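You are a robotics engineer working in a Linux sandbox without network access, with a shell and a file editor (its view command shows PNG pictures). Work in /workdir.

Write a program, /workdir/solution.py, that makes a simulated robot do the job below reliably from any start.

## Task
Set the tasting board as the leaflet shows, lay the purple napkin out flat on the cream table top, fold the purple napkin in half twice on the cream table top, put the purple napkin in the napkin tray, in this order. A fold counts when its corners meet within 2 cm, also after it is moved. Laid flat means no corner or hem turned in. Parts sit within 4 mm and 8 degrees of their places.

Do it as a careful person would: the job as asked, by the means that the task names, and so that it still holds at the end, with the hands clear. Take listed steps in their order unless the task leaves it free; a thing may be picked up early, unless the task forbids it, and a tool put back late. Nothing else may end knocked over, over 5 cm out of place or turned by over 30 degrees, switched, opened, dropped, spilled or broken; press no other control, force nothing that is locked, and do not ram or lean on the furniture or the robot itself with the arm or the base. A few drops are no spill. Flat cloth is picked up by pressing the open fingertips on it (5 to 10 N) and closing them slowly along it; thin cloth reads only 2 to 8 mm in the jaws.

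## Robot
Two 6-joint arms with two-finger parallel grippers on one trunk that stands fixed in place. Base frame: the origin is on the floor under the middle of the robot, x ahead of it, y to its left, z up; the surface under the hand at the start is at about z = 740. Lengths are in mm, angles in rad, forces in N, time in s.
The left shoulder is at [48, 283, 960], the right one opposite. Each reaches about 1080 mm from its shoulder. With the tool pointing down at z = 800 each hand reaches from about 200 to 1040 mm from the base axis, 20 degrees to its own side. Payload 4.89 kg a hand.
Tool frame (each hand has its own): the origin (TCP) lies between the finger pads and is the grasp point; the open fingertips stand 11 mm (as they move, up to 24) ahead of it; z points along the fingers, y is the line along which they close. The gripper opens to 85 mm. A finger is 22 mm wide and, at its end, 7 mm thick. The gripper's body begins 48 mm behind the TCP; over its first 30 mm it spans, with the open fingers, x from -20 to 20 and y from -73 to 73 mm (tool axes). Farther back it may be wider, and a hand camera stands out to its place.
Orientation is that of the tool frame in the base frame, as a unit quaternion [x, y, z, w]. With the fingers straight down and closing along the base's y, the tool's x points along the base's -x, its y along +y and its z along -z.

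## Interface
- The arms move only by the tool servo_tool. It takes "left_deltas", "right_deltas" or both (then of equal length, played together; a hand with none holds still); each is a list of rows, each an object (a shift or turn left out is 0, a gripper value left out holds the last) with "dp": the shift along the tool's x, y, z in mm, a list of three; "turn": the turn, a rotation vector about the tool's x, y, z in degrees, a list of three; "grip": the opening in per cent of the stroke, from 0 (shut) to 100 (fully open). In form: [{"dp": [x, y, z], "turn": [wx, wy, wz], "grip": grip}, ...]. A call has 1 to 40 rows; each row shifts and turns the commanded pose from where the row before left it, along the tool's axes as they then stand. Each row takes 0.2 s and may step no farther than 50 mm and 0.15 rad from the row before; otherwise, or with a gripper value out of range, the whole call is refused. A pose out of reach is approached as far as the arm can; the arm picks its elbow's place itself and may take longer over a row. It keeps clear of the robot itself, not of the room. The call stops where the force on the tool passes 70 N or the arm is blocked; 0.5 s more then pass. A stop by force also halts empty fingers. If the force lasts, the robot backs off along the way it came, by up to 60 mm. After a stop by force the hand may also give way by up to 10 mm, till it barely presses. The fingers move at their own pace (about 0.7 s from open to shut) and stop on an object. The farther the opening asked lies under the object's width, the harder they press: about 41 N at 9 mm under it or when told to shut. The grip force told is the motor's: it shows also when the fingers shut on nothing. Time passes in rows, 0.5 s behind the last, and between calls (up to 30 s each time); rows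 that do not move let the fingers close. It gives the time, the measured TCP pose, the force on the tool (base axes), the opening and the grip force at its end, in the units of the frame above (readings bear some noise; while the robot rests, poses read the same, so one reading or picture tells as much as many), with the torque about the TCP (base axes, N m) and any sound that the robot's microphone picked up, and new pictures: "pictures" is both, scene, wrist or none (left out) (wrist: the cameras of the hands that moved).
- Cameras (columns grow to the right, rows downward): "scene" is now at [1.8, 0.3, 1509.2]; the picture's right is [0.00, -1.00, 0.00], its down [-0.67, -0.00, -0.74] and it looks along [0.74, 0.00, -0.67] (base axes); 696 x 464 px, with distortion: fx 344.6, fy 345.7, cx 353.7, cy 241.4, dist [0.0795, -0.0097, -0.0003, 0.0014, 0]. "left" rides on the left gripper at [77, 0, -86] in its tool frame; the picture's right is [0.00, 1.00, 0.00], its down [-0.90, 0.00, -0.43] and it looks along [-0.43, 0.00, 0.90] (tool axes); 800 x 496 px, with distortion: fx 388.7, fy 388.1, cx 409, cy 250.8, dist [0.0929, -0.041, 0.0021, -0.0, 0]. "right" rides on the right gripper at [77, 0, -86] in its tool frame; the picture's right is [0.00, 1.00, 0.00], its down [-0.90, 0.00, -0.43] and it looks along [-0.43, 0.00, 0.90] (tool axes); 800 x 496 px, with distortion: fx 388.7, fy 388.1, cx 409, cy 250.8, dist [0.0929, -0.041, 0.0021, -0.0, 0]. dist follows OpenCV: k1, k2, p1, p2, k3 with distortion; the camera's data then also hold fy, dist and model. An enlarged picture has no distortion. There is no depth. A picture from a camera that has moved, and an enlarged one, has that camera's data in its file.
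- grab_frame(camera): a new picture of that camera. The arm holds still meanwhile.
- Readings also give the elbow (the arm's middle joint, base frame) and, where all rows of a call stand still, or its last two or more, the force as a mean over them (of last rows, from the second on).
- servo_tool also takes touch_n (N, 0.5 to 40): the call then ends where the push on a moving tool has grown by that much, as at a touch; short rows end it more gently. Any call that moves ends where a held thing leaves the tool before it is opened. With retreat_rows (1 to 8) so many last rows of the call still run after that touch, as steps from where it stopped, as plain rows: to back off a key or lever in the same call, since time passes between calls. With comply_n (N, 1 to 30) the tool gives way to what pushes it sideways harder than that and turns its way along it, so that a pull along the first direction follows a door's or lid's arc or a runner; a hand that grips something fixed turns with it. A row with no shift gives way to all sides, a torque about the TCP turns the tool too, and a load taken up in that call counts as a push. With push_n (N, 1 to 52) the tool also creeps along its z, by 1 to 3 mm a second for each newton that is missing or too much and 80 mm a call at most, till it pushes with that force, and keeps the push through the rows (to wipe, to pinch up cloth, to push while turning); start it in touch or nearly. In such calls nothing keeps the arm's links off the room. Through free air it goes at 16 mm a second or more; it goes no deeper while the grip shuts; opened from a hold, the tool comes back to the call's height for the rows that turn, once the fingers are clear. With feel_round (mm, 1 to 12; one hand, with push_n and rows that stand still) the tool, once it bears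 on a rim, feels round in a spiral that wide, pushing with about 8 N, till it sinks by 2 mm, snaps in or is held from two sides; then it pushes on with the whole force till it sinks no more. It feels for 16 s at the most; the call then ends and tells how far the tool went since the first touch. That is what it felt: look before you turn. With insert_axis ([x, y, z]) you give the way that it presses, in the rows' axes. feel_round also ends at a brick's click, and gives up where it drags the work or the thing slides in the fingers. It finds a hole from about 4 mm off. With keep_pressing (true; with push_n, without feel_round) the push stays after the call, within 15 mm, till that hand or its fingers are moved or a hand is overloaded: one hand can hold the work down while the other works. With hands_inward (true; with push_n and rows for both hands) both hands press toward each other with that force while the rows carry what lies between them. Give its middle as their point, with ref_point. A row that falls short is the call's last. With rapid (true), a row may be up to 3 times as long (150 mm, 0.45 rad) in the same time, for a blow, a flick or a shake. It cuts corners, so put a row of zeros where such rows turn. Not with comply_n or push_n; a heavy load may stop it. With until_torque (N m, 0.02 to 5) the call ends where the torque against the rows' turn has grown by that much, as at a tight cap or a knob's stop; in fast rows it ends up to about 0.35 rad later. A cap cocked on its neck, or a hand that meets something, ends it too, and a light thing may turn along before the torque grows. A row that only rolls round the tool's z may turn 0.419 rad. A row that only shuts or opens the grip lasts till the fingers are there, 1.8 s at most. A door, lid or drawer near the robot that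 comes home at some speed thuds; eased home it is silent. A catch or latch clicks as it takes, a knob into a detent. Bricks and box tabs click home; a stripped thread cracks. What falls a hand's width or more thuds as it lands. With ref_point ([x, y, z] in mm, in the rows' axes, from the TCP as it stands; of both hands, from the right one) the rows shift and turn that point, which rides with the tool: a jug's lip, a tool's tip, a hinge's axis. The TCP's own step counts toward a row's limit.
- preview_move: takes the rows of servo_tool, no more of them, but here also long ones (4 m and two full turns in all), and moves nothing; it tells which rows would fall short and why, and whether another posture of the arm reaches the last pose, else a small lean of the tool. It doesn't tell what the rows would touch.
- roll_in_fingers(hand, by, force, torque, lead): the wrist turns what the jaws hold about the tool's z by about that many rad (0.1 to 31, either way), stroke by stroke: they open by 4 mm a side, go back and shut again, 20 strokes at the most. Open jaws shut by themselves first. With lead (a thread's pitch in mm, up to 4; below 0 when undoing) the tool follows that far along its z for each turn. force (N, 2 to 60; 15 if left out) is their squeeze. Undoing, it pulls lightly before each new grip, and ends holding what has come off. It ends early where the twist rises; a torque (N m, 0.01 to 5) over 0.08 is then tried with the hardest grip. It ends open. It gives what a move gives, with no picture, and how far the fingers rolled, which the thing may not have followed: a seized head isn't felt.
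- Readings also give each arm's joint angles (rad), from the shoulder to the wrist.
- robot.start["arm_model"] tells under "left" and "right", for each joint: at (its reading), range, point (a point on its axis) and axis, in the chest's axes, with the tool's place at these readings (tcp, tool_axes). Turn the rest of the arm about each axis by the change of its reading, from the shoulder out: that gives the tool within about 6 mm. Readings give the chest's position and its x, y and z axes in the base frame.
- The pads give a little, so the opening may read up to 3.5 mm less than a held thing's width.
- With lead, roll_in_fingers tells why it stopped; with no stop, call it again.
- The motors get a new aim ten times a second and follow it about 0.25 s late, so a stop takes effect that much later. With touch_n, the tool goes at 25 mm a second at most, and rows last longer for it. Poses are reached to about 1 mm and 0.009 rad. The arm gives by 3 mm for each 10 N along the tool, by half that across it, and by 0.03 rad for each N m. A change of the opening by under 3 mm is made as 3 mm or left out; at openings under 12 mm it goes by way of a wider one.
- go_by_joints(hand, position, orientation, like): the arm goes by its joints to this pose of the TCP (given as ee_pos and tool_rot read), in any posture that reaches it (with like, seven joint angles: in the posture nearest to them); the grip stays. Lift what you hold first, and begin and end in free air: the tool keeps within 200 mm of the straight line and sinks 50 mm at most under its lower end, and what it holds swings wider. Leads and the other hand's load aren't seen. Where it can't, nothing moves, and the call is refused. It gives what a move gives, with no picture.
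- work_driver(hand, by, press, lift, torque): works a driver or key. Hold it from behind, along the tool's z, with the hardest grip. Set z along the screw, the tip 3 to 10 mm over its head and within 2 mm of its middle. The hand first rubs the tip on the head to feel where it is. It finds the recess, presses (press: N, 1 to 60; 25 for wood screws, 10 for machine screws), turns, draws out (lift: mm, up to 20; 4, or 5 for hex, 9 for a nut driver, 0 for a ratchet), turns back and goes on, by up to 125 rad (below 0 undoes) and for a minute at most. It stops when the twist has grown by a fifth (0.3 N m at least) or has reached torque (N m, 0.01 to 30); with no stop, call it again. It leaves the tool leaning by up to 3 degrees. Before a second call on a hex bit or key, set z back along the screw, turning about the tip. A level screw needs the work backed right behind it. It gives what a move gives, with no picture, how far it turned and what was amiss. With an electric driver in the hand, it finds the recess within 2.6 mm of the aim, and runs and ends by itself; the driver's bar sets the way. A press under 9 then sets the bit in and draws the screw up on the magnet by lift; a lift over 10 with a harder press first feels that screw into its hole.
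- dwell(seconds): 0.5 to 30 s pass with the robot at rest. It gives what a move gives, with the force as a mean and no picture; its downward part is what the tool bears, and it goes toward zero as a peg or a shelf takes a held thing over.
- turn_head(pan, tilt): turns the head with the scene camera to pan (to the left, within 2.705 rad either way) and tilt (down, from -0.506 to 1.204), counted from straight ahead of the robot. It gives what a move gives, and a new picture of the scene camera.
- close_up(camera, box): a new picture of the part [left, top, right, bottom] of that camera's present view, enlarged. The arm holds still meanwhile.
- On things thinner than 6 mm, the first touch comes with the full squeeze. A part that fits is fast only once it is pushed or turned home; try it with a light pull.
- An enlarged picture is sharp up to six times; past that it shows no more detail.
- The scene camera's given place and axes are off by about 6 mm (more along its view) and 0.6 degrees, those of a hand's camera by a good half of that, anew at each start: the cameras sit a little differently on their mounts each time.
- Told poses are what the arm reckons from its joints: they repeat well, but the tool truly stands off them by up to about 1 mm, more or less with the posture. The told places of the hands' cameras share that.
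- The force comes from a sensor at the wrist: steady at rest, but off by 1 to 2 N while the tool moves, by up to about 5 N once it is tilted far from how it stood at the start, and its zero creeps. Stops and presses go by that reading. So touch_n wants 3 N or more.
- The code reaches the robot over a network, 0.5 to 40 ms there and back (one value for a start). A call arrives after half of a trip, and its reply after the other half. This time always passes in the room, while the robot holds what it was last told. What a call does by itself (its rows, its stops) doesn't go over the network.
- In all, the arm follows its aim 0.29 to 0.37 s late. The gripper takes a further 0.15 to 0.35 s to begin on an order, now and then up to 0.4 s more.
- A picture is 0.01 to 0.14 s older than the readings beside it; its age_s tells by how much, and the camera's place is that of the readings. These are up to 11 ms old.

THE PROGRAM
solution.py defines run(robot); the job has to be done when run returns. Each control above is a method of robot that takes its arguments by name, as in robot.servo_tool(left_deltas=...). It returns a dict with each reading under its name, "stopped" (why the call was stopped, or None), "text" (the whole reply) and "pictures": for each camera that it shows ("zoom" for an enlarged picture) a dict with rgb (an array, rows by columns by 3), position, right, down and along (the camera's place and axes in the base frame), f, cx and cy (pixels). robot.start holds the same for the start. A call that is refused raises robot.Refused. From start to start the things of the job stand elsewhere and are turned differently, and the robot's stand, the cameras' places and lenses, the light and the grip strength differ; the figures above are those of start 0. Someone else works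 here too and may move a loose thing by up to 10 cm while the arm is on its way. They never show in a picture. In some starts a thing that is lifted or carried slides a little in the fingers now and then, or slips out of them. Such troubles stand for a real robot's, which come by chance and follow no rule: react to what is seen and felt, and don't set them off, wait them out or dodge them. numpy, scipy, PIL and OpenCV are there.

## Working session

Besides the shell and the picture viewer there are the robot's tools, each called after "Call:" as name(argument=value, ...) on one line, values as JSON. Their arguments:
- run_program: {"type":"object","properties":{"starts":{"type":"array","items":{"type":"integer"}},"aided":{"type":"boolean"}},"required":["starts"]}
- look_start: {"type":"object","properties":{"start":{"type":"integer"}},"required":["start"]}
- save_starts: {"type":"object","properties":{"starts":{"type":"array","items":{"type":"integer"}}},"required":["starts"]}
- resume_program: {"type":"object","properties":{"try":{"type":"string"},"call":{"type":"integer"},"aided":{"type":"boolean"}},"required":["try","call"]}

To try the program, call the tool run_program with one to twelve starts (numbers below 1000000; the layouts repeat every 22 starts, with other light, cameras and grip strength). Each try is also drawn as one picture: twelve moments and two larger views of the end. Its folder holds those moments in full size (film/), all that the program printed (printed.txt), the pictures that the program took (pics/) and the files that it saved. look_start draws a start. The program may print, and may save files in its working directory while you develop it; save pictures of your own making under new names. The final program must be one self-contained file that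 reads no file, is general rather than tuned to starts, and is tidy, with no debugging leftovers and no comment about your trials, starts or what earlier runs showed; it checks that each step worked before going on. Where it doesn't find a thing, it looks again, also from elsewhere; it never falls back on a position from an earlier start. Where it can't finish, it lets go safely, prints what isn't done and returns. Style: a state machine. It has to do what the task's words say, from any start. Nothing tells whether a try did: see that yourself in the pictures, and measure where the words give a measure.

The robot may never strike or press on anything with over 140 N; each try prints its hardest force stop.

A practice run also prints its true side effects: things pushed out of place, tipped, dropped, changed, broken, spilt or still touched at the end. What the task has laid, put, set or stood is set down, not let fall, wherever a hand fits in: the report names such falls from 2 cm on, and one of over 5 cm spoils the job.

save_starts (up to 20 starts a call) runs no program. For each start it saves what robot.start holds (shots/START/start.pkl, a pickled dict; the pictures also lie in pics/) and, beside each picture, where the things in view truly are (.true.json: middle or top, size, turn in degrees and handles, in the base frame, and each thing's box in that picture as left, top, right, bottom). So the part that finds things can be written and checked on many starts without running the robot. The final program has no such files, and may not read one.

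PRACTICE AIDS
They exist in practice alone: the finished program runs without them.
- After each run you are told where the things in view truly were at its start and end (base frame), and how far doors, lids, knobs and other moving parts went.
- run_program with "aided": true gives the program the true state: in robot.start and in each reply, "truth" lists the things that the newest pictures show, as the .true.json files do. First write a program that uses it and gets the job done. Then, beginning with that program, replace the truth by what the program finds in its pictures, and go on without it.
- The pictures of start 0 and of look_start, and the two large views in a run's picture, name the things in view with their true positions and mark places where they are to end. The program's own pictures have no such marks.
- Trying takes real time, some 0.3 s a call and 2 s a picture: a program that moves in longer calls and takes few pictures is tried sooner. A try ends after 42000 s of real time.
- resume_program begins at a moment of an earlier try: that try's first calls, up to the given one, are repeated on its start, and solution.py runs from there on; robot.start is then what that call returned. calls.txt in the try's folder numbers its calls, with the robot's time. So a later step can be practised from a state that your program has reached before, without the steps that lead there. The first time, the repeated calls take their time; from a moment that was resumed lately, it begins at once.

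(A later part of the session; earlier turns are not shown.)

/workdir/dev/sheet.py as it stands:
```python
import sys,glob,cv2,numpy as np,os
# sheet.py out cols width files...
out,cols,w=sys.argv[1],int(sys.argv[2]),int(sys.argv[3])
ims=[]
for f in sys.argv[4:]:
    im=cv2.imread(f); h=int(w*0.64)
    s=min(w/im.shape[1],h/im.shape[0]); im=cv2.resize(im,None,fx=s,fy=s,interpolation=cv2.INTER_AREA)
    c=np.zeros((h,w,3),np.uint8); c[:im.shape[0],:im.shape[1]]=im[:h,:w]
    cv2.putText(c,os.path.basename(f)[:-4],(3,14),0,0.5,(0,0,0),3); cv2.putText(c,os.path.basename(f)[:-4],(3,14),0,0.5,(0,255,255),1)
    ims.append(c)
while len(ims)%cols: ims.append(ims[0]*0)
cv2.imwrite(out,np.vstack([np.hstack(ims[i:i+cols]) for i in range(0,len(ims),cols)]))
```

Call:
run_program(starts=[17,39,61,83,105,127,149,171,193,215], aided=true)

```text
start 17: the program ran to its end; ended at 147 s after 79 calls; force stops 0; side effects: none; picture: runs/020_start17/film.png
truly, at the start (base frame, mm): tasting board middle [1011.0, -95.0, 751.0], turned 77.0 degrees; tasting cup middle [771.0, -143.0, 759.0], turned 41.0 degrees; name sign middle [864.0, -375.0, 778.0], turned -96.0 degrees; tasting cup middle [661.0, -147.0, 759.0], turned -89.0 degrees; name sign middle [858.0, -434.0, 778.0], turned -96.0 degrees; tasting cup middle [695.0, -418.0, 759.0], turned -67.0 degrees; name sign middle [876.0, -255.0, 778.0], turned -96.0 degrees; tasting cup middle [656.0, -278.0, 759.0], turned 145.0 degrees; name sign middle [870.0, -315.0, 778.0], turned -96.0 degrees; purple napkin middle [732.0, 56.0, 756.0], its own corners [[836.0, 76.0, 741.0], [828.0, -16.0, 741.0], [683.0, -28.0, 742.0], [718.0, 160.0, 741.0]], 35% lying open; cream table top top [860.0, 0.0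, 740.0], turned -90.0 degrees; napkin tray top [768.0, 345.0, 745.0], turned -82.0 degrees; sign holder middle [867.0, -345.0, 748.0], turned -96.0 degrees; napkin tray middle [768.0, 345.0, 750.0], turned -82.0 degrees
truly, at the end (base frame, mm): tasting board middle [1011.0, -95.0, 751.0], turned 77.0 degrees; tasting cup middle [771.0, -143.0, 759.0], turned 41.0 degrees; tasting cup middle [661.0, -147.0, 759.0], turned -89.0 degrees; name sign middle [876.0, -255.0, 778.0], turned -96.0 degrees; purple napkin middle [727.0, 68.0, 741.0], its own corners [[804.0, 211.0, 744.0], [579.0, 37.0, 761.0], [564.0, 40.0, 744.0], [802.0, 211.0, 741.0]], 51% lying open; cream table top top [860.0, 0.0, 740.0], turned -90.0 degrees; napkin tray top [768.0, 345.0, 745.0], turned -82.0 degrees; napkin tray middle [768.0, 345.0, 750.0], turned -82.0 degrees; sign holder middle [867.0, -345.0, 748.0], turned -96.0 degrees; leaflet middle [1269.0, 0.0, 933.0], turned -90.0 degrees
28 0.45 0 1 two 0: flat [276, 291, 281] 0.98 [285, 296, 290] f1 [7, -6, 10] [28, 24, 4] ir [1, 2, 3] [11, 10, 17] tn [2, 0, 3] [15, -3, 17]

start 39: the program ran to its end; ended at 56 s after 25 calls; force stops 0; side effects: none; picture: runs/020_start39/film.png
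truly, at the start (base frame, mm): tasting board middle [1011.0, -95.0, 751.0], turned 77.0 degrees; tasting cup middle [771.0, -144.0, 759.0], turned 41.0 degrees; name sign middle [864.0, -375.0, 778.0], turned -96.0 degrees; tasting cup middle [661.0, -147.0, 759.0], turned -89.0 degrees; name sign middle [857.0, -435.0, 778.0], turned -96.0 degrees; tasting cup middle [694.0, -418.0, 759.0], turned -67.0 degrees; name sign middle [876.0, -256.0, 778.0], turned -96.0 degrees; tasting cup middle [656.0, -278.0, 759.0], turned 145.0 degrees; name sign middle [870.0, -315.0, 778.0], turned -96.0 degrees; purple napkin middle [732.0, 55.0, 756.0], its own corners [[836.0, 75.0, 741.0], [828.0, -16.0, 741.0], [683.0, -28.0, 742.0], [718.0, 160.0, 741.0]], 35% lying open; cream table top top [860.0, 0.0, 740.0], turned -90.0 degrees; napkin tray top [768.0, 344.0, 745.0], turned -82.0 degrees; sign holder middle [867.0, -345.0, 748.0], turned -96.0 degrees
truly, at the end (base frame, mm): tasting board middle [1011.0, -95.0, 751.0], turned 77.0 degrees; tasting cup middle [771.0, -144.0, 759.0], turned 41.0 degrees; name sign middle [864.0, -375.0, 778.0], turned -96.0 degrees; tasting cup middle [661.0, -147.0, 759.0], turned -89.0 degrees; name sign middle [857.0, -435.0, 778.0], turned -96.0 degrees; tasting cup middle [694.0, -418.0, 759.0], turned -67.0 degrees; name sign middle [876.0, -256.0, 778.0], turned -96.0 degrees; tasting cup middle [656.0, -278.0, 759.0], turned 145.0 degrees; name sign middle [870.0, -315.0, 778.0], turned -96.0 degrees; purple napkin middle [718.0, 67.0, 748.0], its own corners [[835.0, 225.0, 741.0], [844.0, -65.0, 741.0], [555.0, -31.0, 744.0], [629.0, 94.0, 741.0]], 74% lying open; cream table top top [860.0, 0.0, 740.0], turned -90.0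 degrees; napkin tray top [768.0, 344.0, 745.0], turned -82.0 degrees; napkin tray middle [768.0, 344.0, 750.0], turned -82.0 degrees; sign holder middle [867.0, -345.0, 748.0], turned -96.0 degrees
28 0.45 4 1 two 1: flat [278, 285, 268] 0.74 [291, 145, 244]

start 61: the program ran to its end; ended at 152 s after 79 calls; force stops 0; side effects: none; picture: runs/020_start61/film.png
truly, at the start (base frame, mm): tasting board middle [1011.0, -95.0, 751.0], turned 77.0 degrees; tasting cup middle [771.0, -144.0, 759.0], turned 41.0 degrees; name sign middle [864.0, -375.0, 778.0], turned -96.0 degrees; tasting cup middle [661.0, -147.0, 759.0], turned -89.0 degrees; name sign middle [857.0, -435.0, 778.0], turned -96.0 degrees; tasting cup middle [694.0, -418.0, 759.0], turned -67.0 degrees; name sign middle [876.0, -256.0, 778.0], turned -96.0 degrees; tasting cup middle [656.0, -278.0, 759.0], turned 145.0 degrees; name sign middle [870.0, -315.0, 778.0], turned -96.0 degrees; purple napkin middle [732.0, 55.0, 756.0], its own corners [[836.0, 75.0, 741.0], [828.0, -16.0, 741.0], [683.0, -28.0, 742.0], [718.0, 160.0, 741.0]], 35% lying open; cream table top top [860.0, 0.0, 740.0], turned -90.0 degrees; napkin tray top [768.0, 344.0, 745.0], turned -82.0 degrees; sign holder middle [867.0, -345.0, 748.0], turned -96.0 degrees
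truly, at the end (base frame, mm): tasting board middle [1011.0, -95.0, 751.0], turned 77.0 degrees; tasting cup middle [771.0, -144.0, 759.0], turned 41.0 degrees; name sign middle [876.0, -256.0, 778.0], turned -96.0 degrees; purple napkin middle [738.0, 75.0, 742.0], its own corners [[830.0, 208.0, 745.0], [589.0, 56.0, 753.0], [577.0, 54.0, 746.0], [815.0, 215.0, 741.0]], 52% lying open; cream table top top [860.0, 0.0, 740.0], turned -90.0 degrees; napkin tray top [768.0, 344.0, 745.0], turned -82.0 degrees; napkin tray middle [768.0, 344.0, 750.0], turned -82.0 degrees; sign holder middle [867.0, -345.0, 748.0], turned -96.0 degrees; leaflet middle [1269.0, -1.0, 933.0], turned -90.0 degrees
28 0.38 0 0.3 two 1: flat [271, 288, 268] 0.98 [284, 294, 289] f1 [12, -9, 8] [12, 18, 7] ir [-1, 7, 15] [4, 12, 7] tn [15, -7, 4] [12, 2, 7]

start 83: the program ran to its end; ended at 56 s after 25 calls; force stops 0; side effects: none; picture: runs/020_start83/film.png
truly, at the start (base frame, mm): tasting board middle [1011.0, -95.0, 751.0], turned 77.0 degrees; tasting cup middle [771.0, -144.0, 759.0], turned 41.0 degrees; name sign middle [864.0, -375.0, 778.0], turned -96.0 degrees; tasting cup middle [661.0, -147.0, 759.0], turned -89.0 degrees; name sign middle [857.0, -435.0, 778.0], turned -96.0 degrees; tasting cup middle [694.0, -418.0, 759.0], turned -67.0 degrees; name sign middle [876.0, -256.0, 778.0], turned -96.0 degrees; tasting cup middle [656.0, -278.0, 759.0], turned 145.0 degrees; name sign middle [870.0, -315.0, 778.0], turned -96.0 degrees; purple napkin middle [732.0, 55.0, 756.0], its own corners [[836.0, 75.0, 741.0], [828.0, -16.0, 741.0], [683.0, -28.0, 742.0], [718.0, 160.0, 741.0]], 35% lying open; cream table top top [860.0, 0.0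, 740.0], turned -90.0 degrees; napkin tray top [768.0, 344.0, 745.0], turned -82.0 degrees; sign holder middle [867.0, -345.0, 748.0], turned -96.0 degrees; napkin tray middle [768.0, 344.0, 750.0], turned -82.0 degrees
truly, at the end (base frame, mm): tasting board middle [1011.0, -95.0, 751.0], turned 77.0 degrees; tasting cup middle [771.0, -144.0, 759.0], turned 41.0 degrees; name sign middle [864.0, -375.0, 778.0], turned -96.0 degrees; tasting cup middle [661.0, -147.0, 759.0], turned -89.0 degrees; name sign middle [857.0, -435.0, 778.0], turned -96.0 degrees; tasting cup middle [694.0, -418.0, 759.0], turned -67.0 degrees; name sign middle [876.0, -256.0, 778.0], turned -96.0 degrees; tasting cup middle [656.0, -278.0, 759.0], turned 145.0 degrees; name sign middle [870.0, -315.0, 778.0], turned -96.0 degrees; purple napkin middle [722.0, 70.0, 747.0], its own corners [[827.0, 233.0, 741.0], [850.0, -56.0, 741.0], [561.0, -31.0, 742.0], [644.0, 96.0, 760.0]], 72% lying open; cream table top top [860.0, 0.0, 740.0], turned -90.0 degrees; napkin tray top [768.0, 344.0, 745.0], turned -82.0 degrees; napkin tray middle [768.0, 344.0, 750.0], turned -82.0 degrees; sign holder middle [867.0, -345.0, 748.0], turned -96.0 degrees
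24 0.45 0 2 two 0: flat [274, 288, 270] 0.72 [290, 152, 229]

start 105: the program ran to its end; ended at 132 s after 74 calls; force stops 0; side effects: none; picture: runs/020_start105/film.png
truly, at the start (base frame, mm): tasting board middle [1011.0, -95.0, 751.0], turned 77.0 degrees; tasting cup middle [771.0, -143.0, 759.0], turned 41.0 degrees; name sign middle [864.0, -375.0, 778.0], turned -96.0 degrees; tasting cup middle [661.0, -147.0, 759.0], turned -89.0 degrees; name sign middle [858.0, -434.0, 778.0], turned -96.0 degrees; tasting cup middle [695.0, -418.0, 759.0], turned -67.0 degrees; name sign middle [876.0, -255.0, 778.0], turned -96.0 degrees; tasting cup middle [656.0, -278.0, 759.0], turned 145.0 degrees; name sign middle [870.0, -315.0, 778.0], turned -96.0 degrees; purple napkin middle [732.0, 56.0, 756.0], its own corners [[836.0, 76.0, 741.0], [828.0, -16.0, 741.0], [683.0, -28.0, 742.0], [718.0, 160.0, 741.0]], 35% lying open; cream table top top [860.0, 0.0, 740.0], turned -90.0 degrees; napkin tray top [768.0, 345.0, 745.0], turned -82.0 degrees; napkin tray middle [768.0, 345.0, 750.0], turned -82.0 degrees
truly, at the end (base frame, mm): tasting board middle [1011.0, -95.0, 751.0], turned 77.0 degrees; tasting cup middle [771.0, -143.0, 759.0], turned 41.0 degrees; name sign middle [864.0, -375.0, 778.0], turned -96.0 degrees; tasting cup middle [661.0, -147.0, 759.0], turned -89.0 degrees; name sign middle [858.0, -434.0, 778.0], turned -96.0 degrees; tasting cup middle [695.0, -418.0, 759.0], turned -67.0 degrees; name sign middle [876.0, -255.0, 778.0], turned -96.0 degrees; tasting cup middle [656.0, -278.0, 759.0], turned 145.0 degrees; name sign middle [870.0, -315.0, 778.0], turned -96.0 degrees; purple napkin middle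 [631.0, -48.0, 745.0], its own corners [[539.0, -106.0, 735.0], [562.0, -117.0, 739.0], [576.0, -111.0, 742.0], [593.0, -118.0, 755.0]], 28% lying open; cream table top top [860.0, 0.0, 740.0], turned -90.0 degrees; sign holder middle [867.0, -345.0, 748.0], turned -96.0 degrees
28 0.45 0 1 0 0: flat [281, 292, 282] 0.98 [287, 293, 289] f1 [-30, -6, -1] [9, 22, 7] ir [-35, -8, 0] [-11, 2, 9] f2 [[-30, 5, 0], [-9, -7, 0], [5, -2, -6], [35, 4, 6]] ir [[-28, 7, -8], [-6, -4, -4], [8, 2, -1], [26, -5, 12]] 55

start 127: the program ran to its end; ended at 136 s after 74 calls; force stops 0; side effects: tasting napkin on the floor; picture: runs/020_start127/film.png
truly, at the start (base frame, mm): tasting board middle [1011.0, -95.0, 751.0], turned 77.0 degrees; tasting cup middle [771.0, -144.0, 759.0], turned 41.0 degrees; name sign middle [864.0, -375.0, 778.0], turned -96.0 degrees; tasting cup middle [661.0, -147.0, 759.0], turned -89.0 degrees; name sign middle [857.0, -435.0, 778.0], turned -96.0 degrees; tasting cup middle [694.0, -418.0, 759.0], turned -67.0 degrees; name sign middle [876.0, -256.0, 778.0], turned -96.0 degrees; tasting cup middle [656.0, -278.0, 759.0], turned 145.0 degrees; name sign middle [870.0, -315.0, 778.0], turned -96.0 degrees; purple napkin middle [732.0, 55.0, 756.0], its own corners [[836.0, 75.0, 741.0], [828.0, -16.0, 741.0], [683.0, -28.0, 742.0], [718.0, 160.0, 741.0]], 35% lying open; cream table top top [860.0, 0.0, 740.0], turned -90.0 degrees; napkin tray top [768.0, 344.0, 745.0], turned -82.0 degrees; napkin tray middle [768.0, 344.0, 750.0], turned -82.0 degrees
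truly, at the end (base frame, mm): tasting board middle [1011.0, -95.0, 751.0], turned 77.0 degrees; tasting cup middle [771.0, -144.0, 759.0], turned 41.0 degrees; name sign middle [864.0, -375.0, 778.0], turned -96.0 degrees; tasting cup middle [661.0, -147.0, 759.0], turned -89.0 degrees; name sign middle [857.0, -435.0, 778.0], turned -96.0 degrees; tasting cup middle [694.0, -418.0, 759.0], turned -67.0 degrees; name sign middle [876.0, -256.0, 778.0], turned -96.0 degrees; tasting cup middle [656.0, -278.0, 759.0], turned 145.0 degrees; name sign middle [870.0, -315.0, 778.0], turned -96.0 degrees; purple napkin middle [608.0, -30.0, 16.0], its own corners [[568.0, -15.0, 15.0], [581.0, -70.0, 8.0], [753.0, -73.0, 2.0], [534.0, 59.0, 8.0]], 33% lying open; cream table top top [860.0, 0.0, 740.0], turned -90.0 degrees; sign holder middle [867.0, -345.0, 748.0], turned -96.0 degrees
28 0.38 4 0.3 0 1: flat [280, 287, 269] 0.98 [287, 293, 290] f1 [2, -4, 1] [23, 11, 6] ir [-2, -1, 0] [13, 0, 9] f2 [[-12, -5, 4], [4, -8, -2], [-6, -7, -4], [16, 20, 2]] ir [[-41, 10, 7], [-28, -45, 0], [144, -48, -6], [-75, 84, 0]] 256

start 149: the program ran to its end; ended at 197 s after 108 calls; force stops 0; side effects: none; picture: runs/020_start149/film.png
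truly, at the start (base frame, mm): tasting board middle [1011.0, -95.0, 751.0], turned 77.0 degrees; tasting cup middle [771.0, -143.0, 759.0], turned 41.0 degrees; name sign middle [864.0, -375.0, 778.0], turned -96.0 degrees; tasting cup middle [661.0, -147.0, 759.0], turned -89.0 degrees; name sign middle [858.0, -434.0, 778.0], turned -96.0 degrees; tasting cup middle [695.0, -418.0, 759.0], turned -67.0 degrees; name sign middle [876.0, -255.0, 778.0], turned -96.0 degrees; tasting cup middle [656.0, -278.0, 759.0], turned 145.0 degrees; name sign middle [870.0, -315.0, 778.0], turned -96.0 degrees; purple napkin middle [732.0, 56.0, 756.0], its own corners [[836.0, 76.0, 741.0], [828.0, -16.0, 741.0], [683.0, -28.0, 742.0], [718.0, 160.0, 741.0]], 35% lying open; cream table top top [860.0, 0.0, 740.0], turned -90.0 degrees; napkin tray top [768.0, 345.0, 745.0], turned -82.0 degrees; sign holder middle [867.0, -345.0, 748.0], turned -96.0 degrees; napkin tray middle [768.0, 345.0, 750.0], turned -82.0 degrees
truly, at the end (base frame, mm): tasting board middle [1011.0, -95.0, 751.0], turned 77.0 degrees; tasting cup middle [771.0, -143.0, 759.0], turned 41.0 degrees; name sign middle [864.0, -375.0, 778.0], turned -96.0 degrees; tasting cup middle [661.0, -147.0, 759.0], turned -89.0 degrees; name sign middle [858.0, -434.0, 778.0], turned -96.0 degrees; tasting cup middle [695.0, -418.0, 759.0], turned -67.0 degrees; name sign middle [876.0, -255.0, 778.0], turned -96.0 degrees; tasting cup middle [656.0, -278.0, 759.0], turned 145.0 degrees; name sign middle [870.0, -315.0, 778.0], turned -96.0 degrees; purple napkin middle [757.0, 329.0, 751.0], its own corners [[687.0, 245.0, 749.0], [714.0, 279.0, 746.0], [664.0, 374.0, 748.0], [682.0, 250.0, 750.0]],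 32% lying open; cream table top top [860.0, 0.0, 740.0], turned -90.0 degrees; napkin tray top [768.0, 345.0, 745.0], turned -82.0 degrees; napkin tray middle [768.0, 345.0, 750.0], turned -82.0 degrees; sign holder middle [867.0, -345.0, 748.0], turned -96.0 degrees
24 0.45 4 2 35 0: flat [280, 291, 284] 0.97 [283, 293, 285] f1 [0, -16, 5] [19, 15, 12] ir [-7, -14, 4] [6, 0, 6] f2 [[-5, -7, 2], [0, -2, -7], [-4, 0, -11], [8, 8, 16]] ir [[-5, -9, 2], [9, 8, -4], [6, 10, -4], [-9, -10, 4]] 25 st [[7, -36, 1], [18, -16, -8], [-30, 84, -5], [6, -30, 13]] ir [[0, -42, 1], [27, -8, -2], [-23, 87, 0], [-5, -37, 2]] 131 [95, -30]

start 171: the program ran to its end; ended at 162 s after 86 calls; force stops 0; side effects: none; picture: runs/020_start171/film.png
truly, at the start (base frame, mm): tasting board middle [1011.0, -95.0, 751.0], turned 77.0 degrees; tasting cup middle [771.0, -143.0, 759.0], turned 41.0 degrees; name sign middle [864.0, -375.0, 778.0], turned -96.0 degrees; tasting cup middle [661.0, -147.0, 759.0], turned -89.0 degrees; name sign middle [858.0, -434.0, 778.0], turned -96.0 degrees; tasting cup middle [695.0, -418.0, 759.0], turned -67.0 degrees; name sign middle [876.0, -255.0, 778.0], turned -96.0 degrees; tasting cup middle [656.0, -278.0, 759.0], turned 145.0 degrees; name sign middle [870.0, -315.0, 778.0], turned -96.0 degrees; purple napkin middle [732.0, 56.0, 756.0], its own corners [[836.0, 76.0, 741.0], [828.0, -16.0, 741.0], [683.0, -28.0, 742.0], [718.0, 160.0, 741.0]], 35% lying open; cream table top top [860.0, 0.0, 740.0], turned -90.0 degrees; napkin tray top [768.0, 345.0, 745.0], turned -82.0 degrees; napkin tray middle [768.0, 345.0, 750.0], turned -82.0 degrees; sign holder middle [867.0, -345.0, 748.0], turned -96.0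 degrees
truly, at the end (base frame, mm): tasting board middle [1011.0, -95.0, 751.0], turned 77.0 degrees; tasting cup middle [771.0, -143.0, 759.0], turned 41.0 degrees; name sign middle [864.0, -375.0, 778.0], turned -96.0 degrees; tasting cup middle [661.0, -147.0, 759.0], turned -89.0 degrees; name sign middle [858.0, -434.0, 778.0], turned -96.0 degrees; tasting cup middle [695.0, -418.0, 759.0], turned -67.0 degrees; name sign middle [876.0, -255.0, 778.0], turned -96.0 degrees; tasting cup middle [656.0, -278.0, 759.0], turned 145.0 degrees; name sign middle [870.0, -315.0, 778.0], turned -96.0 degrees; purple napkin middle [789.0, 364.0, 755.0], its own corners [[847.0, 447.0, 746.0], [841.0, 433.0, 749.0], [831.0, 422.0, 750.0], [824.0, 455.0, 763.0]], 25% lying open; cream table top top [860.0, 0.0, 740.0], turned -90.0 degrees; napkin tray top [768.0, 345.0, 745.0], turned -82.0 degrees; napkin tray middle [768.0, 345.0, 750.0], turned -82.0 degrees; sign holder middle [867.0, -345.0, 748.0], turned -96.0 degrees
28 0.45 0 0.3 35 1: flat [274, 292, 282] 0.97 [284, 293, 292] f1 [7, -8, 5] [16, 14, 10] ir [0, 1, 2] [6, 5, 10] f2 [[4, 2, 10], [2, -5, 0], [-3, -10, -6], [-2, 13, -4]] ir [[2, -8, 5], [3, -3, 0], [-1, -6, -3], [-4, 16, -1]] 25 st [[6, 9, -8], [4, -12, 1], [-4, -20, -2], [-8, 23, 9]] ir [[11, 8, -6], [5, -6, -3], [-5, -17, -2], [-12, 16, 11]] 34 [116, 3]

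start 193: the program ran to its end; ended at 178 s after 95 calls; force stops 0; side effects: none; picture: runs/020_start193/film.png
truly, at the start (base frame, mm): tasting board middle [1011.0, -95.0, 751.0], turned 77.0 degrees; tasting cup middle [771.0, -143.0, 759.0], turned 41.0 degrees; name sign middle [864.0, -375.0, 778.0], turned -96.0 degrees; tasting cup middle [661.0, -147.0, 759.0], turned -89.0 degrees; name sign middle [858.0, -434.0, 778.0], turned -96.0 degrees; tasting cup middle [695.0, -418.0, 759.0], turned -67.0 degrees; name sign middle [876.0, -255.0, 778.0], turned -96.0 degrees; tasting cup middle [656.0, -278.0, 759.0], turned 145.0 degrees; name sign middle [870.0, -315.0, 778.0], turned -96.0 degrees; purple napkin middle [732.0, 56.0, 756.0], its own corners [[836.0, 76.0, 741.0], [828.0, -16.0, 741.0], [683.0, -28.0, 742.0], [718.0, 160.0, 741.0]], 35% lying open; cream table top top [860.0, 0.0, 740.0], turned -90.0 degrees; napkin tray top [768.0, 345.0, 745.0], turned -82.0 degrees; napkin tray middle [768.0, 345.0, 750.0], turned -82.0 degrees; sign holder middle [867.0, -345.0, 748.0], turned -96.0 degrees
truly, at the end (base frame, mm): tasting board middle [1011.0, -95.0, 751.0], turned 77.0 degrees; tasting cup middle [771.0, -143.0, 759.0], turned 41.0 degrees; name sign middle [864.0, -375.0, 778.0], turned -96.0 degrees; tasting cup middle [661.0, -147.0, 759.0], turned -89.0 degrees; name sign middle [858.0, -434.0, 778.0], turned -96.0 degrees; tasting cup middle [695.0, -418.0, 759.0], turned -67.0 degrees; name sign middle [876.0, -255.0, 778.0], turned -96.0 degrees; tasting cup middle [656.0, -278.0, 759.0], turned 145.0 degrees; name sign middle [870.0, -315.0, 778.0], turned -96.0 degrees; purple napkin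 middle [764.0, 336.0, 751.0], its own corners [[703.0, 249.0, 748.0], [709.0, 268.0, 747.0], [681.0, 326.0, 749.0], [684.0, 271.0, 752.0]], 30% lying open; cream table top top [860.0, 0.0, 740.0], turned -90.0 degrees; napkin tray top [768.0, 345.0, 745.0], turned -82.0 degrees; napkin tray middle [768.0, 345.0, 750.0], turned -82.0 degrees; sign holder middle [867.0, -345.0, 748.0], turned -96.0 degrees
28 0.38 0 2 65 0: flat [274, 291, 282] 0.97 [283, 295, 292] f1 [1, -3, 4] [11, 20, 8] ir [1, 1, 2] [3, 13, 9] f2 [[2, -12, 3], [-1, 4, -3], [-3, -8, -11], [2, 16, 11]] ir [[5, -11, 0], [3, 5, -2], [4, -4, -6], [-13, 11, 8]] 28 st [[8, -30, -2], [14, -10, -2], [-14, 48, 0], [-9, -8, 3]] ir [[9, -30, -1], [15, -10, -2], [-13, 48, 0], [-10, -8, 3]] 80 [97, -19]

start 215: the program ran to its end; ended at 179 s after 94 calls; force stops 0; side effects: none; picture: runs/020_start215/film.png
truly, at the start (base frame, mm): tasting board middle [1011.0, -95.0, 751.0], turned 77.0 degrees; tasting cup middle [771.0, -143.0, 759.0], turned 41.0 degrees; name sign middle [864.0, -375.0, 778.0], turned -96.0 degrees; tasting cup middle [661.0, -147.0, 759.0], turned -89.0 degrees; name sign middle [858.0, -434.0, 778.0], turned -96.0 degrees; tasting cup middle [695.0, -418.0, 759.0], turned -67.0 degrees; name sign middle [876.0, -255.0, 778.0], turned -96.0 degrees; tasting cup middle [656.0, -278.0, 759.0], turned 145.0 degrees; name sign middle [870.0, -315.0, 778.0], turned -96.0 degrees; purple napkin middle [732.0, 56.0, 756.0], its own corners [[836.0, 76.0, 741.0], [828.0, -16.0, 741.0], [683.0, -28.0, 742.0], [718.0, 160.0, 741.0]], 35% lying open; cream table top top [860.0, 0.0, 740.0], turned -90.0 degrees; napkin tray top [768.0, 345.0, 745.0], turned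 -82.0 degrees; napkin tray middle [768.0, 345.0, 750.0], turned -82.0 degrees; sign holder middle [867.0, -345.0, 748.0], turned -96.0 degrees
truly, at the end (base frame, mm): tasting board middle [1011.0, -95.0, 751.0], turned 77.0 degrees; tasting cup middle [771.0, -143.0, 759.0], turned 41.0 degrees; name sign middle [864.0, -375.0, 778.0], turned -96.0 degrees; tasting cup middle [661.0, -147.0, 759.0], turned -89.0 degrees; name sign middle [858.0, -434.0, 778.0], turned -96.0 degrees; tasting cup middle [695.0, -418.0, 759.0], turned -67.0 degrees; name sign middle [876.0, -255.0, 778.0], turned -96.0 degrees; tasting cup middle [656.0, -278.0, 759.0], turned 145.0 degrees; name sign middle [870.0, -315.0, 778.0], turned -96.0 degrees; purple napkin middle [789.0, 373.0, 755.0], its own corners [[818.0, 437.0, 754.0], [834.0, 442.0, 760.0], [675.0, 326.0, 749.0], [856.0, 438.0, 761.0]], 27% lying open; cream table top top [860.0, 0.0, 740.0], turned -90.0 degrees; napkin tray top [769.0, 345.0, 745.0], turned -82.0 degrees; napkin tray middle [769.0, 345.0, 750.0], turned -82.0 degrees; sign holder middle [867.0, -345.0, 748.0], turned -96.0 degrees
32 0.45 4 1 65 1: flat [275, 290, 285] 0.98 [284, 295, 293] f1 [-19, -14, 11] [39, 29, 9] ir [-38, -24, -22] [-1, -10, 10] f2 [[-18, -11, -23], [-6, -4, -3], [0, 8, -8], [26, 7, 33]] ir [[-13, -6, -23], [-6, 2, -2], [1, 16, -4], [17, -12, 29]] 32 st [[6, 6, 2], [26, 8, 6], [-102, -76, -5], [70, 62, -2]] ir [[22, 26, -2], [38, 31, 4], [-121, -85, -7], [60, 27, 5]] 213 [69, 17]
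```

```bash
cd /workdir; ls runs | tail -12; ls runs/020_start171/pics; cat runs/020_start171/log.txt | cut -c1-220
```

```text
019_start70
019_start94
020_start105
020_start127
020_start149
020_start17
020_start171
020_start193
020_start215
020_start39
020_start61
020_start83
000_left.json
000_left.png
000_right.json
000_right.png
000_scene.json
000_scene.png
006_right.json
006_right.png
013_left.json
013_left.png
022_left.json
022_left.png
022_right.json
022_right.png
025_left.json
025_left.png
025_right.json
025_right.png
034_left.json
034_left.png
040_left.json
040_left.png
040_right.json
040_right.png
043_left.json
043_left.png
043_right.json
043_right.png
045_left.json
045_left.png
045_right.json
045_right.png
049_left.json
049_left.png
049_right.json
049_right.png
055_left.json
055_left.png
055_right.json
055_right.png
058_left.json
058_left.png
060_zoom.json
060_zoom.png
061_zoom.json
061_zoom.png
067_left.json
067_left.png
068_left.json
068_left.png
071_left.json
071_left.png
073_left.json
073_left.png
077_left.json
077_left.png
084_left.json
084_left.png
085_zoom.json
085_zoom.png
091_left.json
091_left.png
095_left.json
095_left.png
098_left.json
098_left.png
101_left.json
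101_left.png
108_left.json
108_left.png
109_zoom.json
109_zoom.png
VAR 324.9 {'a': 28, 'H': 0.45, 'rp': 0, 'tl': 0.3, 'f2': 35, 'st': 1}
   NAP  [[836, 76, 741], [828, -16, 741], [683, -28, 742], [718, 160, 741]] 0.35 802.0
 #1 t1.5 w3 r[514.1, -304.0, 995.3] F[-0.2, 0.2, 0.1] w40.0 g0 
 #2 t6.3 w15 r[688.4, -17.9, 770.6] F[-0.5, -0.4, 0.3] w40.0 g0 
 #3 t9.0 w35 r[699.6, -1.5, 765.1] F[-1.6, -3.2, 14.9] w2.0 g5 push_n 
 #4 t10.2 w44 r[698.8, -0.8, 782.9] F[-0.2, -0.8, 0.0] w2.0 g5 
 #5 t11.1 w51 r[698.8, -0.8, 782.8] F[-0.2, -0.8, -0.4] w2.0 g5 pictures 
   NAP first [[836, 76, 741], [829, -16, 741], [696, 1, 760], [718, 161, 741]] 0.33 800.0
   NAP  [[836, 76, 741], [829, -16, 741], [696, 1, 760], [718, 161, 741]] 0.33 800.0
 #6 t12.5 w58 l[525.4, 195.2, 1037.9] F[0.4, 0.0, -0.3] w40.3 g0 
 #7 t18.0 w100 l[718.9, 150.0, 770.7] F[-0.1, -0.1, 0.1] w40.3 g0 
 #8 t20.6 w127 l[723.3, 131.0, 765.1] F[-0.5, 3.2, 14.1] w3.6 g7 push_n 
 #9 t21.9 w142 l[721.8, 129.6, 783.5] F[-0.1, 0.4, -0.6] w2.0 g4 
 #10 t22.7 w151 l[721.7, 129.5, 783.3] F[-0.1, 0.6, -0.7] w2.0 g3 pictures 
   NAP first [[836, 76, 741], [829, -16, 741], [696, 1, 760], [721, 129, 759]] 0.32 800.0
 #11 t26.1 w182 l[877.4, 161.2, 1063.8] F[0.5, 0.5, -0.6] w2.0 g4 r[875.3, -71.2, 1063.8] F[-0.8, -0.7, -0.5] w2.0 g5 
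 #12 t28.6 w206 l[876.7, 186.4, 1064.3] F[0.4, 0.1, -0.1] w2.0 g3 r[875.5, -96.0, 1064.2] F[-0.7, 0.1, -0.4] w2.0 g5 touch_n 
STRETCH 280.05
 #13 t31.2 w234 l[966.6, 184.0, 1057.9] F[1.2, 0.6, 0.3] w2.0 g3 r[965.2, -96.3, 1056.6] F[-2.0, -0.5, -0.2] w2.0 g5 
 #14 t33.2 w258 l[966.7, 184.0, 1057.4] F[1.2, 0.6, -0.2] w2.0 g3 r[965.2, -96.2, 1056.6] F[-1.8, -0.5, 0.1] w2.0 g4 seconds 
 #15 t39.1 w321 l[630.4, 181.5, 768.2] F[0.0, 0.1, -0.1] w2.0 g3 r[630.7, -91.0, 768.6] F[-0.2, -0.2, -0.4] w2.0 g5 
 #16 t40.0 w333 l[630.4, 181.4, 768.2] F[0.1, 0.0, -0.2] w2.0 g3 r[631.0, -91.1, 768.7] F[0.0, -0.5, -0.2] w2.0 g5 pictures 
   NAP laid [[889, 202, 741], [879, -88, 741], [629, -90, 746], [629, 180, 744]] 0.91 757.0
 #17 t42.0 w356 l[618.5, 193.7, 767.7] F[0.3, 0.5, -0.2] w34.4 g0 r[618.8, -102.7, 767.7] F[-0.3, -0.7, -0.3] w33.9 g0 push_n 
 #18 t43.5 w365 l[618.6, 193.6, 835.1] F[0.2, 0.4, -0.4] w34.4 g0 r[619.4, -102.9, 835.6] F[-0.5, -0.5, -0.6] w33.9 g0 
 #19 t44.3 w369 l[618.7, 193.6, 835.0] F[0.0, 0.5, -0.5] w34.4 g0 r[619.3, -102.8, 835.3] F[-0.5, -0.7, -0.3] w33.9 g0 pictures 
   NAP released [[885, 204, 741], [879, -86, 741], [605, -100, 741], [603, 192, 741]] 0.95 751.0
 #20 t45.8 w373 l[618.7, 193.6, 835.1] F[0.4, 0.2, -0.5] w0.0 g16 r[619.3, -102.9, 835.4] F[-0.3, -0.7, -0.3] w0.0 g18 
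 #21 t47.3 w379 l[637.9, 156.2, 773.8] F[0.6, 0.0, -0.6] w0.0 g17 r[638.5, -62.8, 773.7] F[0.1, -0.2, -0.2] w0.0 g18 
 #22 t49.9 w402 l[619.7, 175.7, 760.6] F[0.5, -1.5, 7.3] w55.7 g2 r[620.1, -83.5, 761.5] F[-0.5, -0.8, 4.4] w55.2 g0 push_n 
 #23 t51.6 w412 l[619.0, 176.0, 831.6] F[0.1, 0.3, -0.5] w54.9 g0 r[620.1, -83.0, 834.0] F[-0.1, -0.1, -0.1] w54.9 g0 
 #24 t55.8 w424 l[730.4, 54.6, 1023.6] F[-0.4, 0.1, -0.4] w85.1 g0 r[560.3, -420.4, 1022.6] F[-0.2, -0.2, -0.4] w85.1 g0 
 #25 t56.7 w428 l[730.4, 54.6, 1023.5] F[-0.3, 0.0, -0.4] w85.1 g0 pictures 
   NAP flat [[885, 202, 741], [880, -85, 741], [596, -100, 743], [593, 193, 741]] 0.97 747.0
 #26 t58.3 w431 l[730.4, 54.5, 1023.5] F[-0.5, 0.1, -0.3] w35.6 g0 r[560.4, -420.2, 1022.7] F[-0.5, 0.1, -0.2] w35.6 g0 
 #27 t61.8 w440 l[880.2, 194.9, 772.3] F[-0.3, 0.6, -0.6] w35.6 g0 r[872.8, -79.5, 769.7] F[0.0, -1.0, -0.7] w35.6 g0 
 #28 t64.4 w467 l[868.6, 182.2, 765.1] F[1.9, 2.5, 14.0] w1.7 g8 r[861.4, -67.0, 765.3] F[1.4, -3.5, 14.2] w1.7 g23 push_n 
 #29 t65.7 w480 l[867.0, 181.8, 781.2] F[-0.3, 0.3, -0.8] w1.7 g8 r[860.0, -66.9, 780.9] F[0.1, -0.7, -0.4] w1.7 g23 
 #30 t66.5 w494 l[867.0, 181.6, 782.0] F[-0.2, 0.2, -0.4] w1.7 g8 r[860.2, -66.9, 780.9] F[0.0, -0.4, -0.3] w1.7 g22 pictures 
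   NAP fold1 up [[866, 182, 761], [861, -66, 757], [598, -99, 743], [595, 194, 741]] 0.95 764.0
 #31 t70.6 w543 l[678.2, 177.5, 840.7] F[0.1, 0.4, -0.2] w1.7 g8 r[678.4, -76.9, 837.6] F[-0.4, 0.3, 0.0] w1.7 g23 
 #32 t71.5 w556 l[678.2, 177.3, 840.8] F[0.2, 0.4, 0.0] w1.7 g8 r[678.5, -76.8, 838.0] F[-0.4, 0.3, 0.0] w1.7 g22 pictures 
   NAP fold1 over [[679, 179, 821], [677, -75, 814], [597, -99, 743], [595, 194, 741]] 0.56 823.0
 #33 t73.7 w585 l[611.9, 176.6, 770.5] F[0.4, -0.4, 0.4] w1.7 g8 r[613.7, -80.1, 769.7] F[-0.1, -0.3, 0.4] w1.7 g23 
 #34 t74.6 w598 l[612.0, 176.7, 770.8] F[0.6, -0.1, 0.0] w1.7 g9 r[613.7, -80.2, 769.7] F[-0.1, 0.0, 0.2] w1.7 g22 pictures 
   NAP fold1 over [[613, 178, 750], [611, -78, 745], [593, -99, 742], [593, 198, 741]] 0.51 754.0
AIM fold1 [612, 177, 747] [614, -80, 746]
 #35 t76.2 w615 l[602.7, 185.4, 769.9] F[0.4, 0.0, -0.8] w26.0 g0 r[605.0, -89.9, 769.6] F[0.3, -0.4, -0.8] w26.3 g0 
 #36 t77.7 w623 l[602.4, 185.5, 834.7] F[0.2, 0.1, -1.2] w26.0 g0 r[605.1, -90.3, 834.2] F[0.0, -0.1, -0.4] w26.3 g0 
 #37 t78.5 w627 l[602.3, 185.5, 834.5] F[0.4, 0.1, -1.0] w26.0 g0 r[605.2, -90.2, 834.2] F[0.0, -0.2, -0.3] w26.3 g0 pictures 
   NAP f1 released [[597, 193, 746], [604, -82, 753], [588, -96, 743], [590, 201, 741]] 0.51 753.0
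 #38 t80.0 w631 l[602.3, 185.5, 834.5] F[0.4, -0.1, -1.1] w0.0 g18 r[605.2, -90.2, 834.2] F[0.0, 0.0, -0.6] w0.0 g16 
 #39 t81.3 w635 l[627.8, 167.5, 773.7] F[-0.2, -0.3, 0.2] w0.0 g18 r[621.3, -57.6, 773.7] F[-0.8, -1.0, -0.2] w0.0 g16 
 #40 t83.9 w662 l[607.4, 186.2, 761.2] F[-0.1, -0.7, 6.6] w56.0 g1 r[603.3, -78.4, 761.1] F[-0.1, 0.3, 7.9] w55.7 g2 push_n 
 #41 t85.6 w670 l[606.7, 185.5, 832.9] F[0.4, 0.1, -0.9] w55.2 g0 r[603.2, -78.3, 832.7] F[-0.3, 0.3, -0.5] w54.9 g0 
 #42 t86.4 w673 l[606.7, 185.4, 832.6] F[0.6, 0.2, -0.9] w55.2 g0 r[603.1, -78.3, 832.5] F[0.0, 0.2, -0.7] w54.9 g0 pictures 
   NAP ironed [[568, 212, 742], [583, -81, 754], [577, -86, 744], [568, 211, 740]] 0.5 754.0
 #43 t90.7 w682 l[680.7, 44.9, 963.9] F[0.0, 0.0, -0.2] w85.1 g0 r[559.7, -419.0, 1024.9] F[0.1, 0.1, -0.8] w85.1 g0 
 #44 t91.5 w685 l[680.6, 44.9, 963.8] F[-0.1, 0.1, -0.3] w85.1 g0 pictures 
   NAP fold1 [[568, 212, 742], [583, -81, 754], [577, -86, 744], [568, 211, 740]] 0.5 754.0
 #45 close_up left
 #46 close_up left
 #47 t93.5 w691 l[680.6, 44.9, 963.9] F[-0.1, -0.2, 0.0] w41.7 g0 
 #48 t95.5 w695 l[603.6, 201.9, 771.0] F[0.4, -0.3, -0.2] w41.7 g0 
 #49 t98.2 w719 l[606.0, 181.9, 765.4] F[-1.4, 2.7, 13.3] w3.9 g5 push_n 
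 #50 t100.0 w737 l[604.6, 180.9, 784.1] F[0.5, 0.2, -0.9] w2.0 g23 
 #51 t100.9 w746 l[604.6, 180.9, 784.1] F[0.4, 0.2, -0.6] w2.0 g23 pictures 
   NAP p2 [[571, 187, 767], [584, -77, 754], [577, -83, 744], [574, 179, 772]] 0.47 779.0
P2 [2.0] [[-34, 7, 7], [-31, -1, 12]]
 #52 t101.8 w762 l[604.7, 180.9, 784.1] F[0.7, 0.3, -0.8] w2.0 g22 pictures 
   NAP fold2 up [[571, 187, 767], [584, -77, 754], [577, -83, 744], [574, 179, 772]] 0.47 779.0
 #53 t105.8 w818 l[611.5, 6.7, 838.7] F[-0.2, 0.4, -0.2] w2.0 g23 
 #54 t106.7 w832 l[611.4, 6.7, 838.7] F[-0.2, 0.3, -0.2] w2.0 g23 pictures 
   NAP fold2 over [[578, 13, 822], [584, -78, 754], [577, -84, 744], [580, 5, 824]] 0.27 833.0
 #55 t108.5 w866 l[614.8, -54.6, 773.0] F[0.3, -0.6, 0.0] w2.0 g23 
 #56 t109.3 w883 l[614.8, -54.4, 773.0] F[0.4, -0.3, -0.1] w2.0 g23 pictures 
   NAP fold2 over [[579, -55, 756], [583, -81, 754], [577, -87, 745], [583, -60, 756]] 0.26 770.0
AIM fold2 [615, -54, 749]
 #57 t111.0 w905 l[614.8, -68.1, 772.7] F[0.0, 0.5, -0.1] w26.0 g0 
 #58 t112.5 w920 l[614.8, -68.1, 834.5] F[0.0, -0.2, 0.0] w26.0 g0 
 #59 t113.3 w925 l[614.7, -68.1, 834.4] F[0.2, 0.0, -0.5] w26.0 g0 pictures 
   NAP f2 released [[583, -77, 761], [581, -84, 751], [576, -89, 744], [577, -66, 746]] 0.26 767.0
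 #60 t114.8 w931 l[614.7, -68.1, 834.4] F[0.3, -0.3, -0.2] w0.0 g18 
 #61 t117.0 w942 l[615.3, -45.7, 774.0] F[0.3, 0.4, 0.0] w0.0 g18 
 #62 t119.6 w980 l[596.1, -67.8, 760.8] F[-0.7, 0.3, 4.9] w60.5 g1 push_n 
 #63 t121.3 w1001 l[596.1, -67.6, 833.3] F[0.0, 0.0, -0.9] w59.9 g0 
 #64 t123.1 w1007 l[613.2, -42.5, 934.5] F[0.1, 0.4, -0.4] w84.8 g0 r[559.7, -419.8, 1024.5] F[-0.5, 0.1, -0.1] w85.1 g0 
 #65 t124.0 w1011 l[613.1, -42.4, 934.2] F[0.3, 0.7, -0.5] w84.8 g0 pictures 
   NAP fold2 [[573, -101, 752], [574, -96, 747], [570, -99, 744], [567, -77, 746]] 0.27 769.0
 #66 close_up left
 #67 t125.6 w1017 l[613.1, -42.4, 934.1] F[-0.1, 0.8, -0.6] w56.0 g0 
 #68 t127.8 w1026 l[580.8, -82.5, 771.0] F[0.0, 0.6, -0.3] w56.0 g0 
 #69 t130.4 w1074 l[600.6, -62.6, 766.1] F[-1.8, -1.3, 13.8] w3.9 g6 push_n 
 #70 t131.7 w1101 l[599.6, -61.0, 783.1] F[0.3, 0.2, -0.7] w3.6 g5 
 #71 t132.5 w1121 l[599.6, -61.1, 783.2] F[0.0, 0.1, -0.4] w3.6 g5 pictures 
   NAP p4 [[592, -53, 776], [606, -67, 772], [602, -63, 761], [594, -58, 790]] 0.25 790.0
P4 3.6 [[-8, 7, 17], [6, -7, 13], [2, -3, 2], [-6, 2, 31]]
 #72 t140.0 w1197 l[708.6, 264.6, 998.3] F[0.2, -0.3, 0.3] w3.6 g5 
 #73 t141.5 w1209 l[708.8, 264.9, 998.1] F[0.0, -0.2, 0.1] w3.6 g5 r[559.8, -419.8, 1024.5] F[-0.5, -0.6, -0.7] w85.1 g0 seconds 
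 #74 t142.3 w1216 l[708.8, 264.9, 998.1] F[0.1, -0.2, -0.2] w3.6 g5 pictures 
   NAP stow hung [[700, 272, 991], [716, 259, 987], [711, 262, 976], [703, 268, 1005]] 0.13 1005.0
 #75 t147.4 w1260 l[814.7, 406.4, 778.3] F[0.1, -0.2, 0.2] w3.6 g5 
 #76 t148.3 w1273 l[814.7, 406.2, 778.4] F[0.0, 0.1, -0.2] w3.6 g5 pictures 
   NAP stow held [[807, 414, 771], [821, 401, 767], [817, 403, 756], [809, 409, 785]] 0.22 787.0
 #77 t149.9 w1285 l[821.9, 416.8, 778.5] F[-0.2, 0.4, 0.1] w26.3 g0 
 #78 t151.4 w1293 l[822.1, 416.7, 834.4] F[0.1, 0.3, -0.5] w26.3 g0 
 #79 t152.2 w1295 l[822.2, 416.7, 834.3] F[0.1, 0.0, -0.7] w26.3 g0 pictures 
   NAP stow released [[835, 442, 746], [833, 421, 755], [825, 413, 752], [821, 456, 763]] 0.25 787.0
 #80 t153.7 w1297 l[822.2, 416.7, 834.3] F[-0.3, 0.1, -0.5] w0.0 g18 
 #81 t154.9 w1301 l[798.2, 385.2, 774.0] F[-0.1, -0.2, 0.3] w0.0 g17 
 #82 t157.6 w1322 l[815.4, 408.2, 768.9] F[-0.3, -0.3, 0.4] w57.7 g0 push_n 
 #83 t159.0 w1327 l[815.3, 408.1, 836.0] F[0.4, 0.2, -0.9] w57.7 g0 
 #84 t160.7 w1330 l[768.0, 344.6, 933.5] F[0.7, 0.5, -0.2] w85.1 g0 r[559.8, -419.6, 1023.4] F[-0.2, -0.1, 0.0] w85.1 g0 
 #85 t161.5 w1332 l[768.1, 344.8, 933.8] F[0.5, 0.7, -0.3] w85.1 g0 pictures 
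   NAP stow [[847, 447, 746], [841, 433, 749], [831, 422, 750], [824, 455, 763]] 0.25 786.0
 #86 close_up left
END 1333.43
```

```bash
cd /workdir; R=runs/020_start171/pics; python3 dev/sheet.py pics/a.png 3 660 $R/034_left.png $R/049_left.png $R/058_left.png $R/060_zoom.png $R/061_zoom.png $R/067_left.png $R/077_left.png $R/084_left.png $R/085_zoom.png $R/098_left.png $R/108_left.png $R/109_zoom.png
```

```text
(no output)
```

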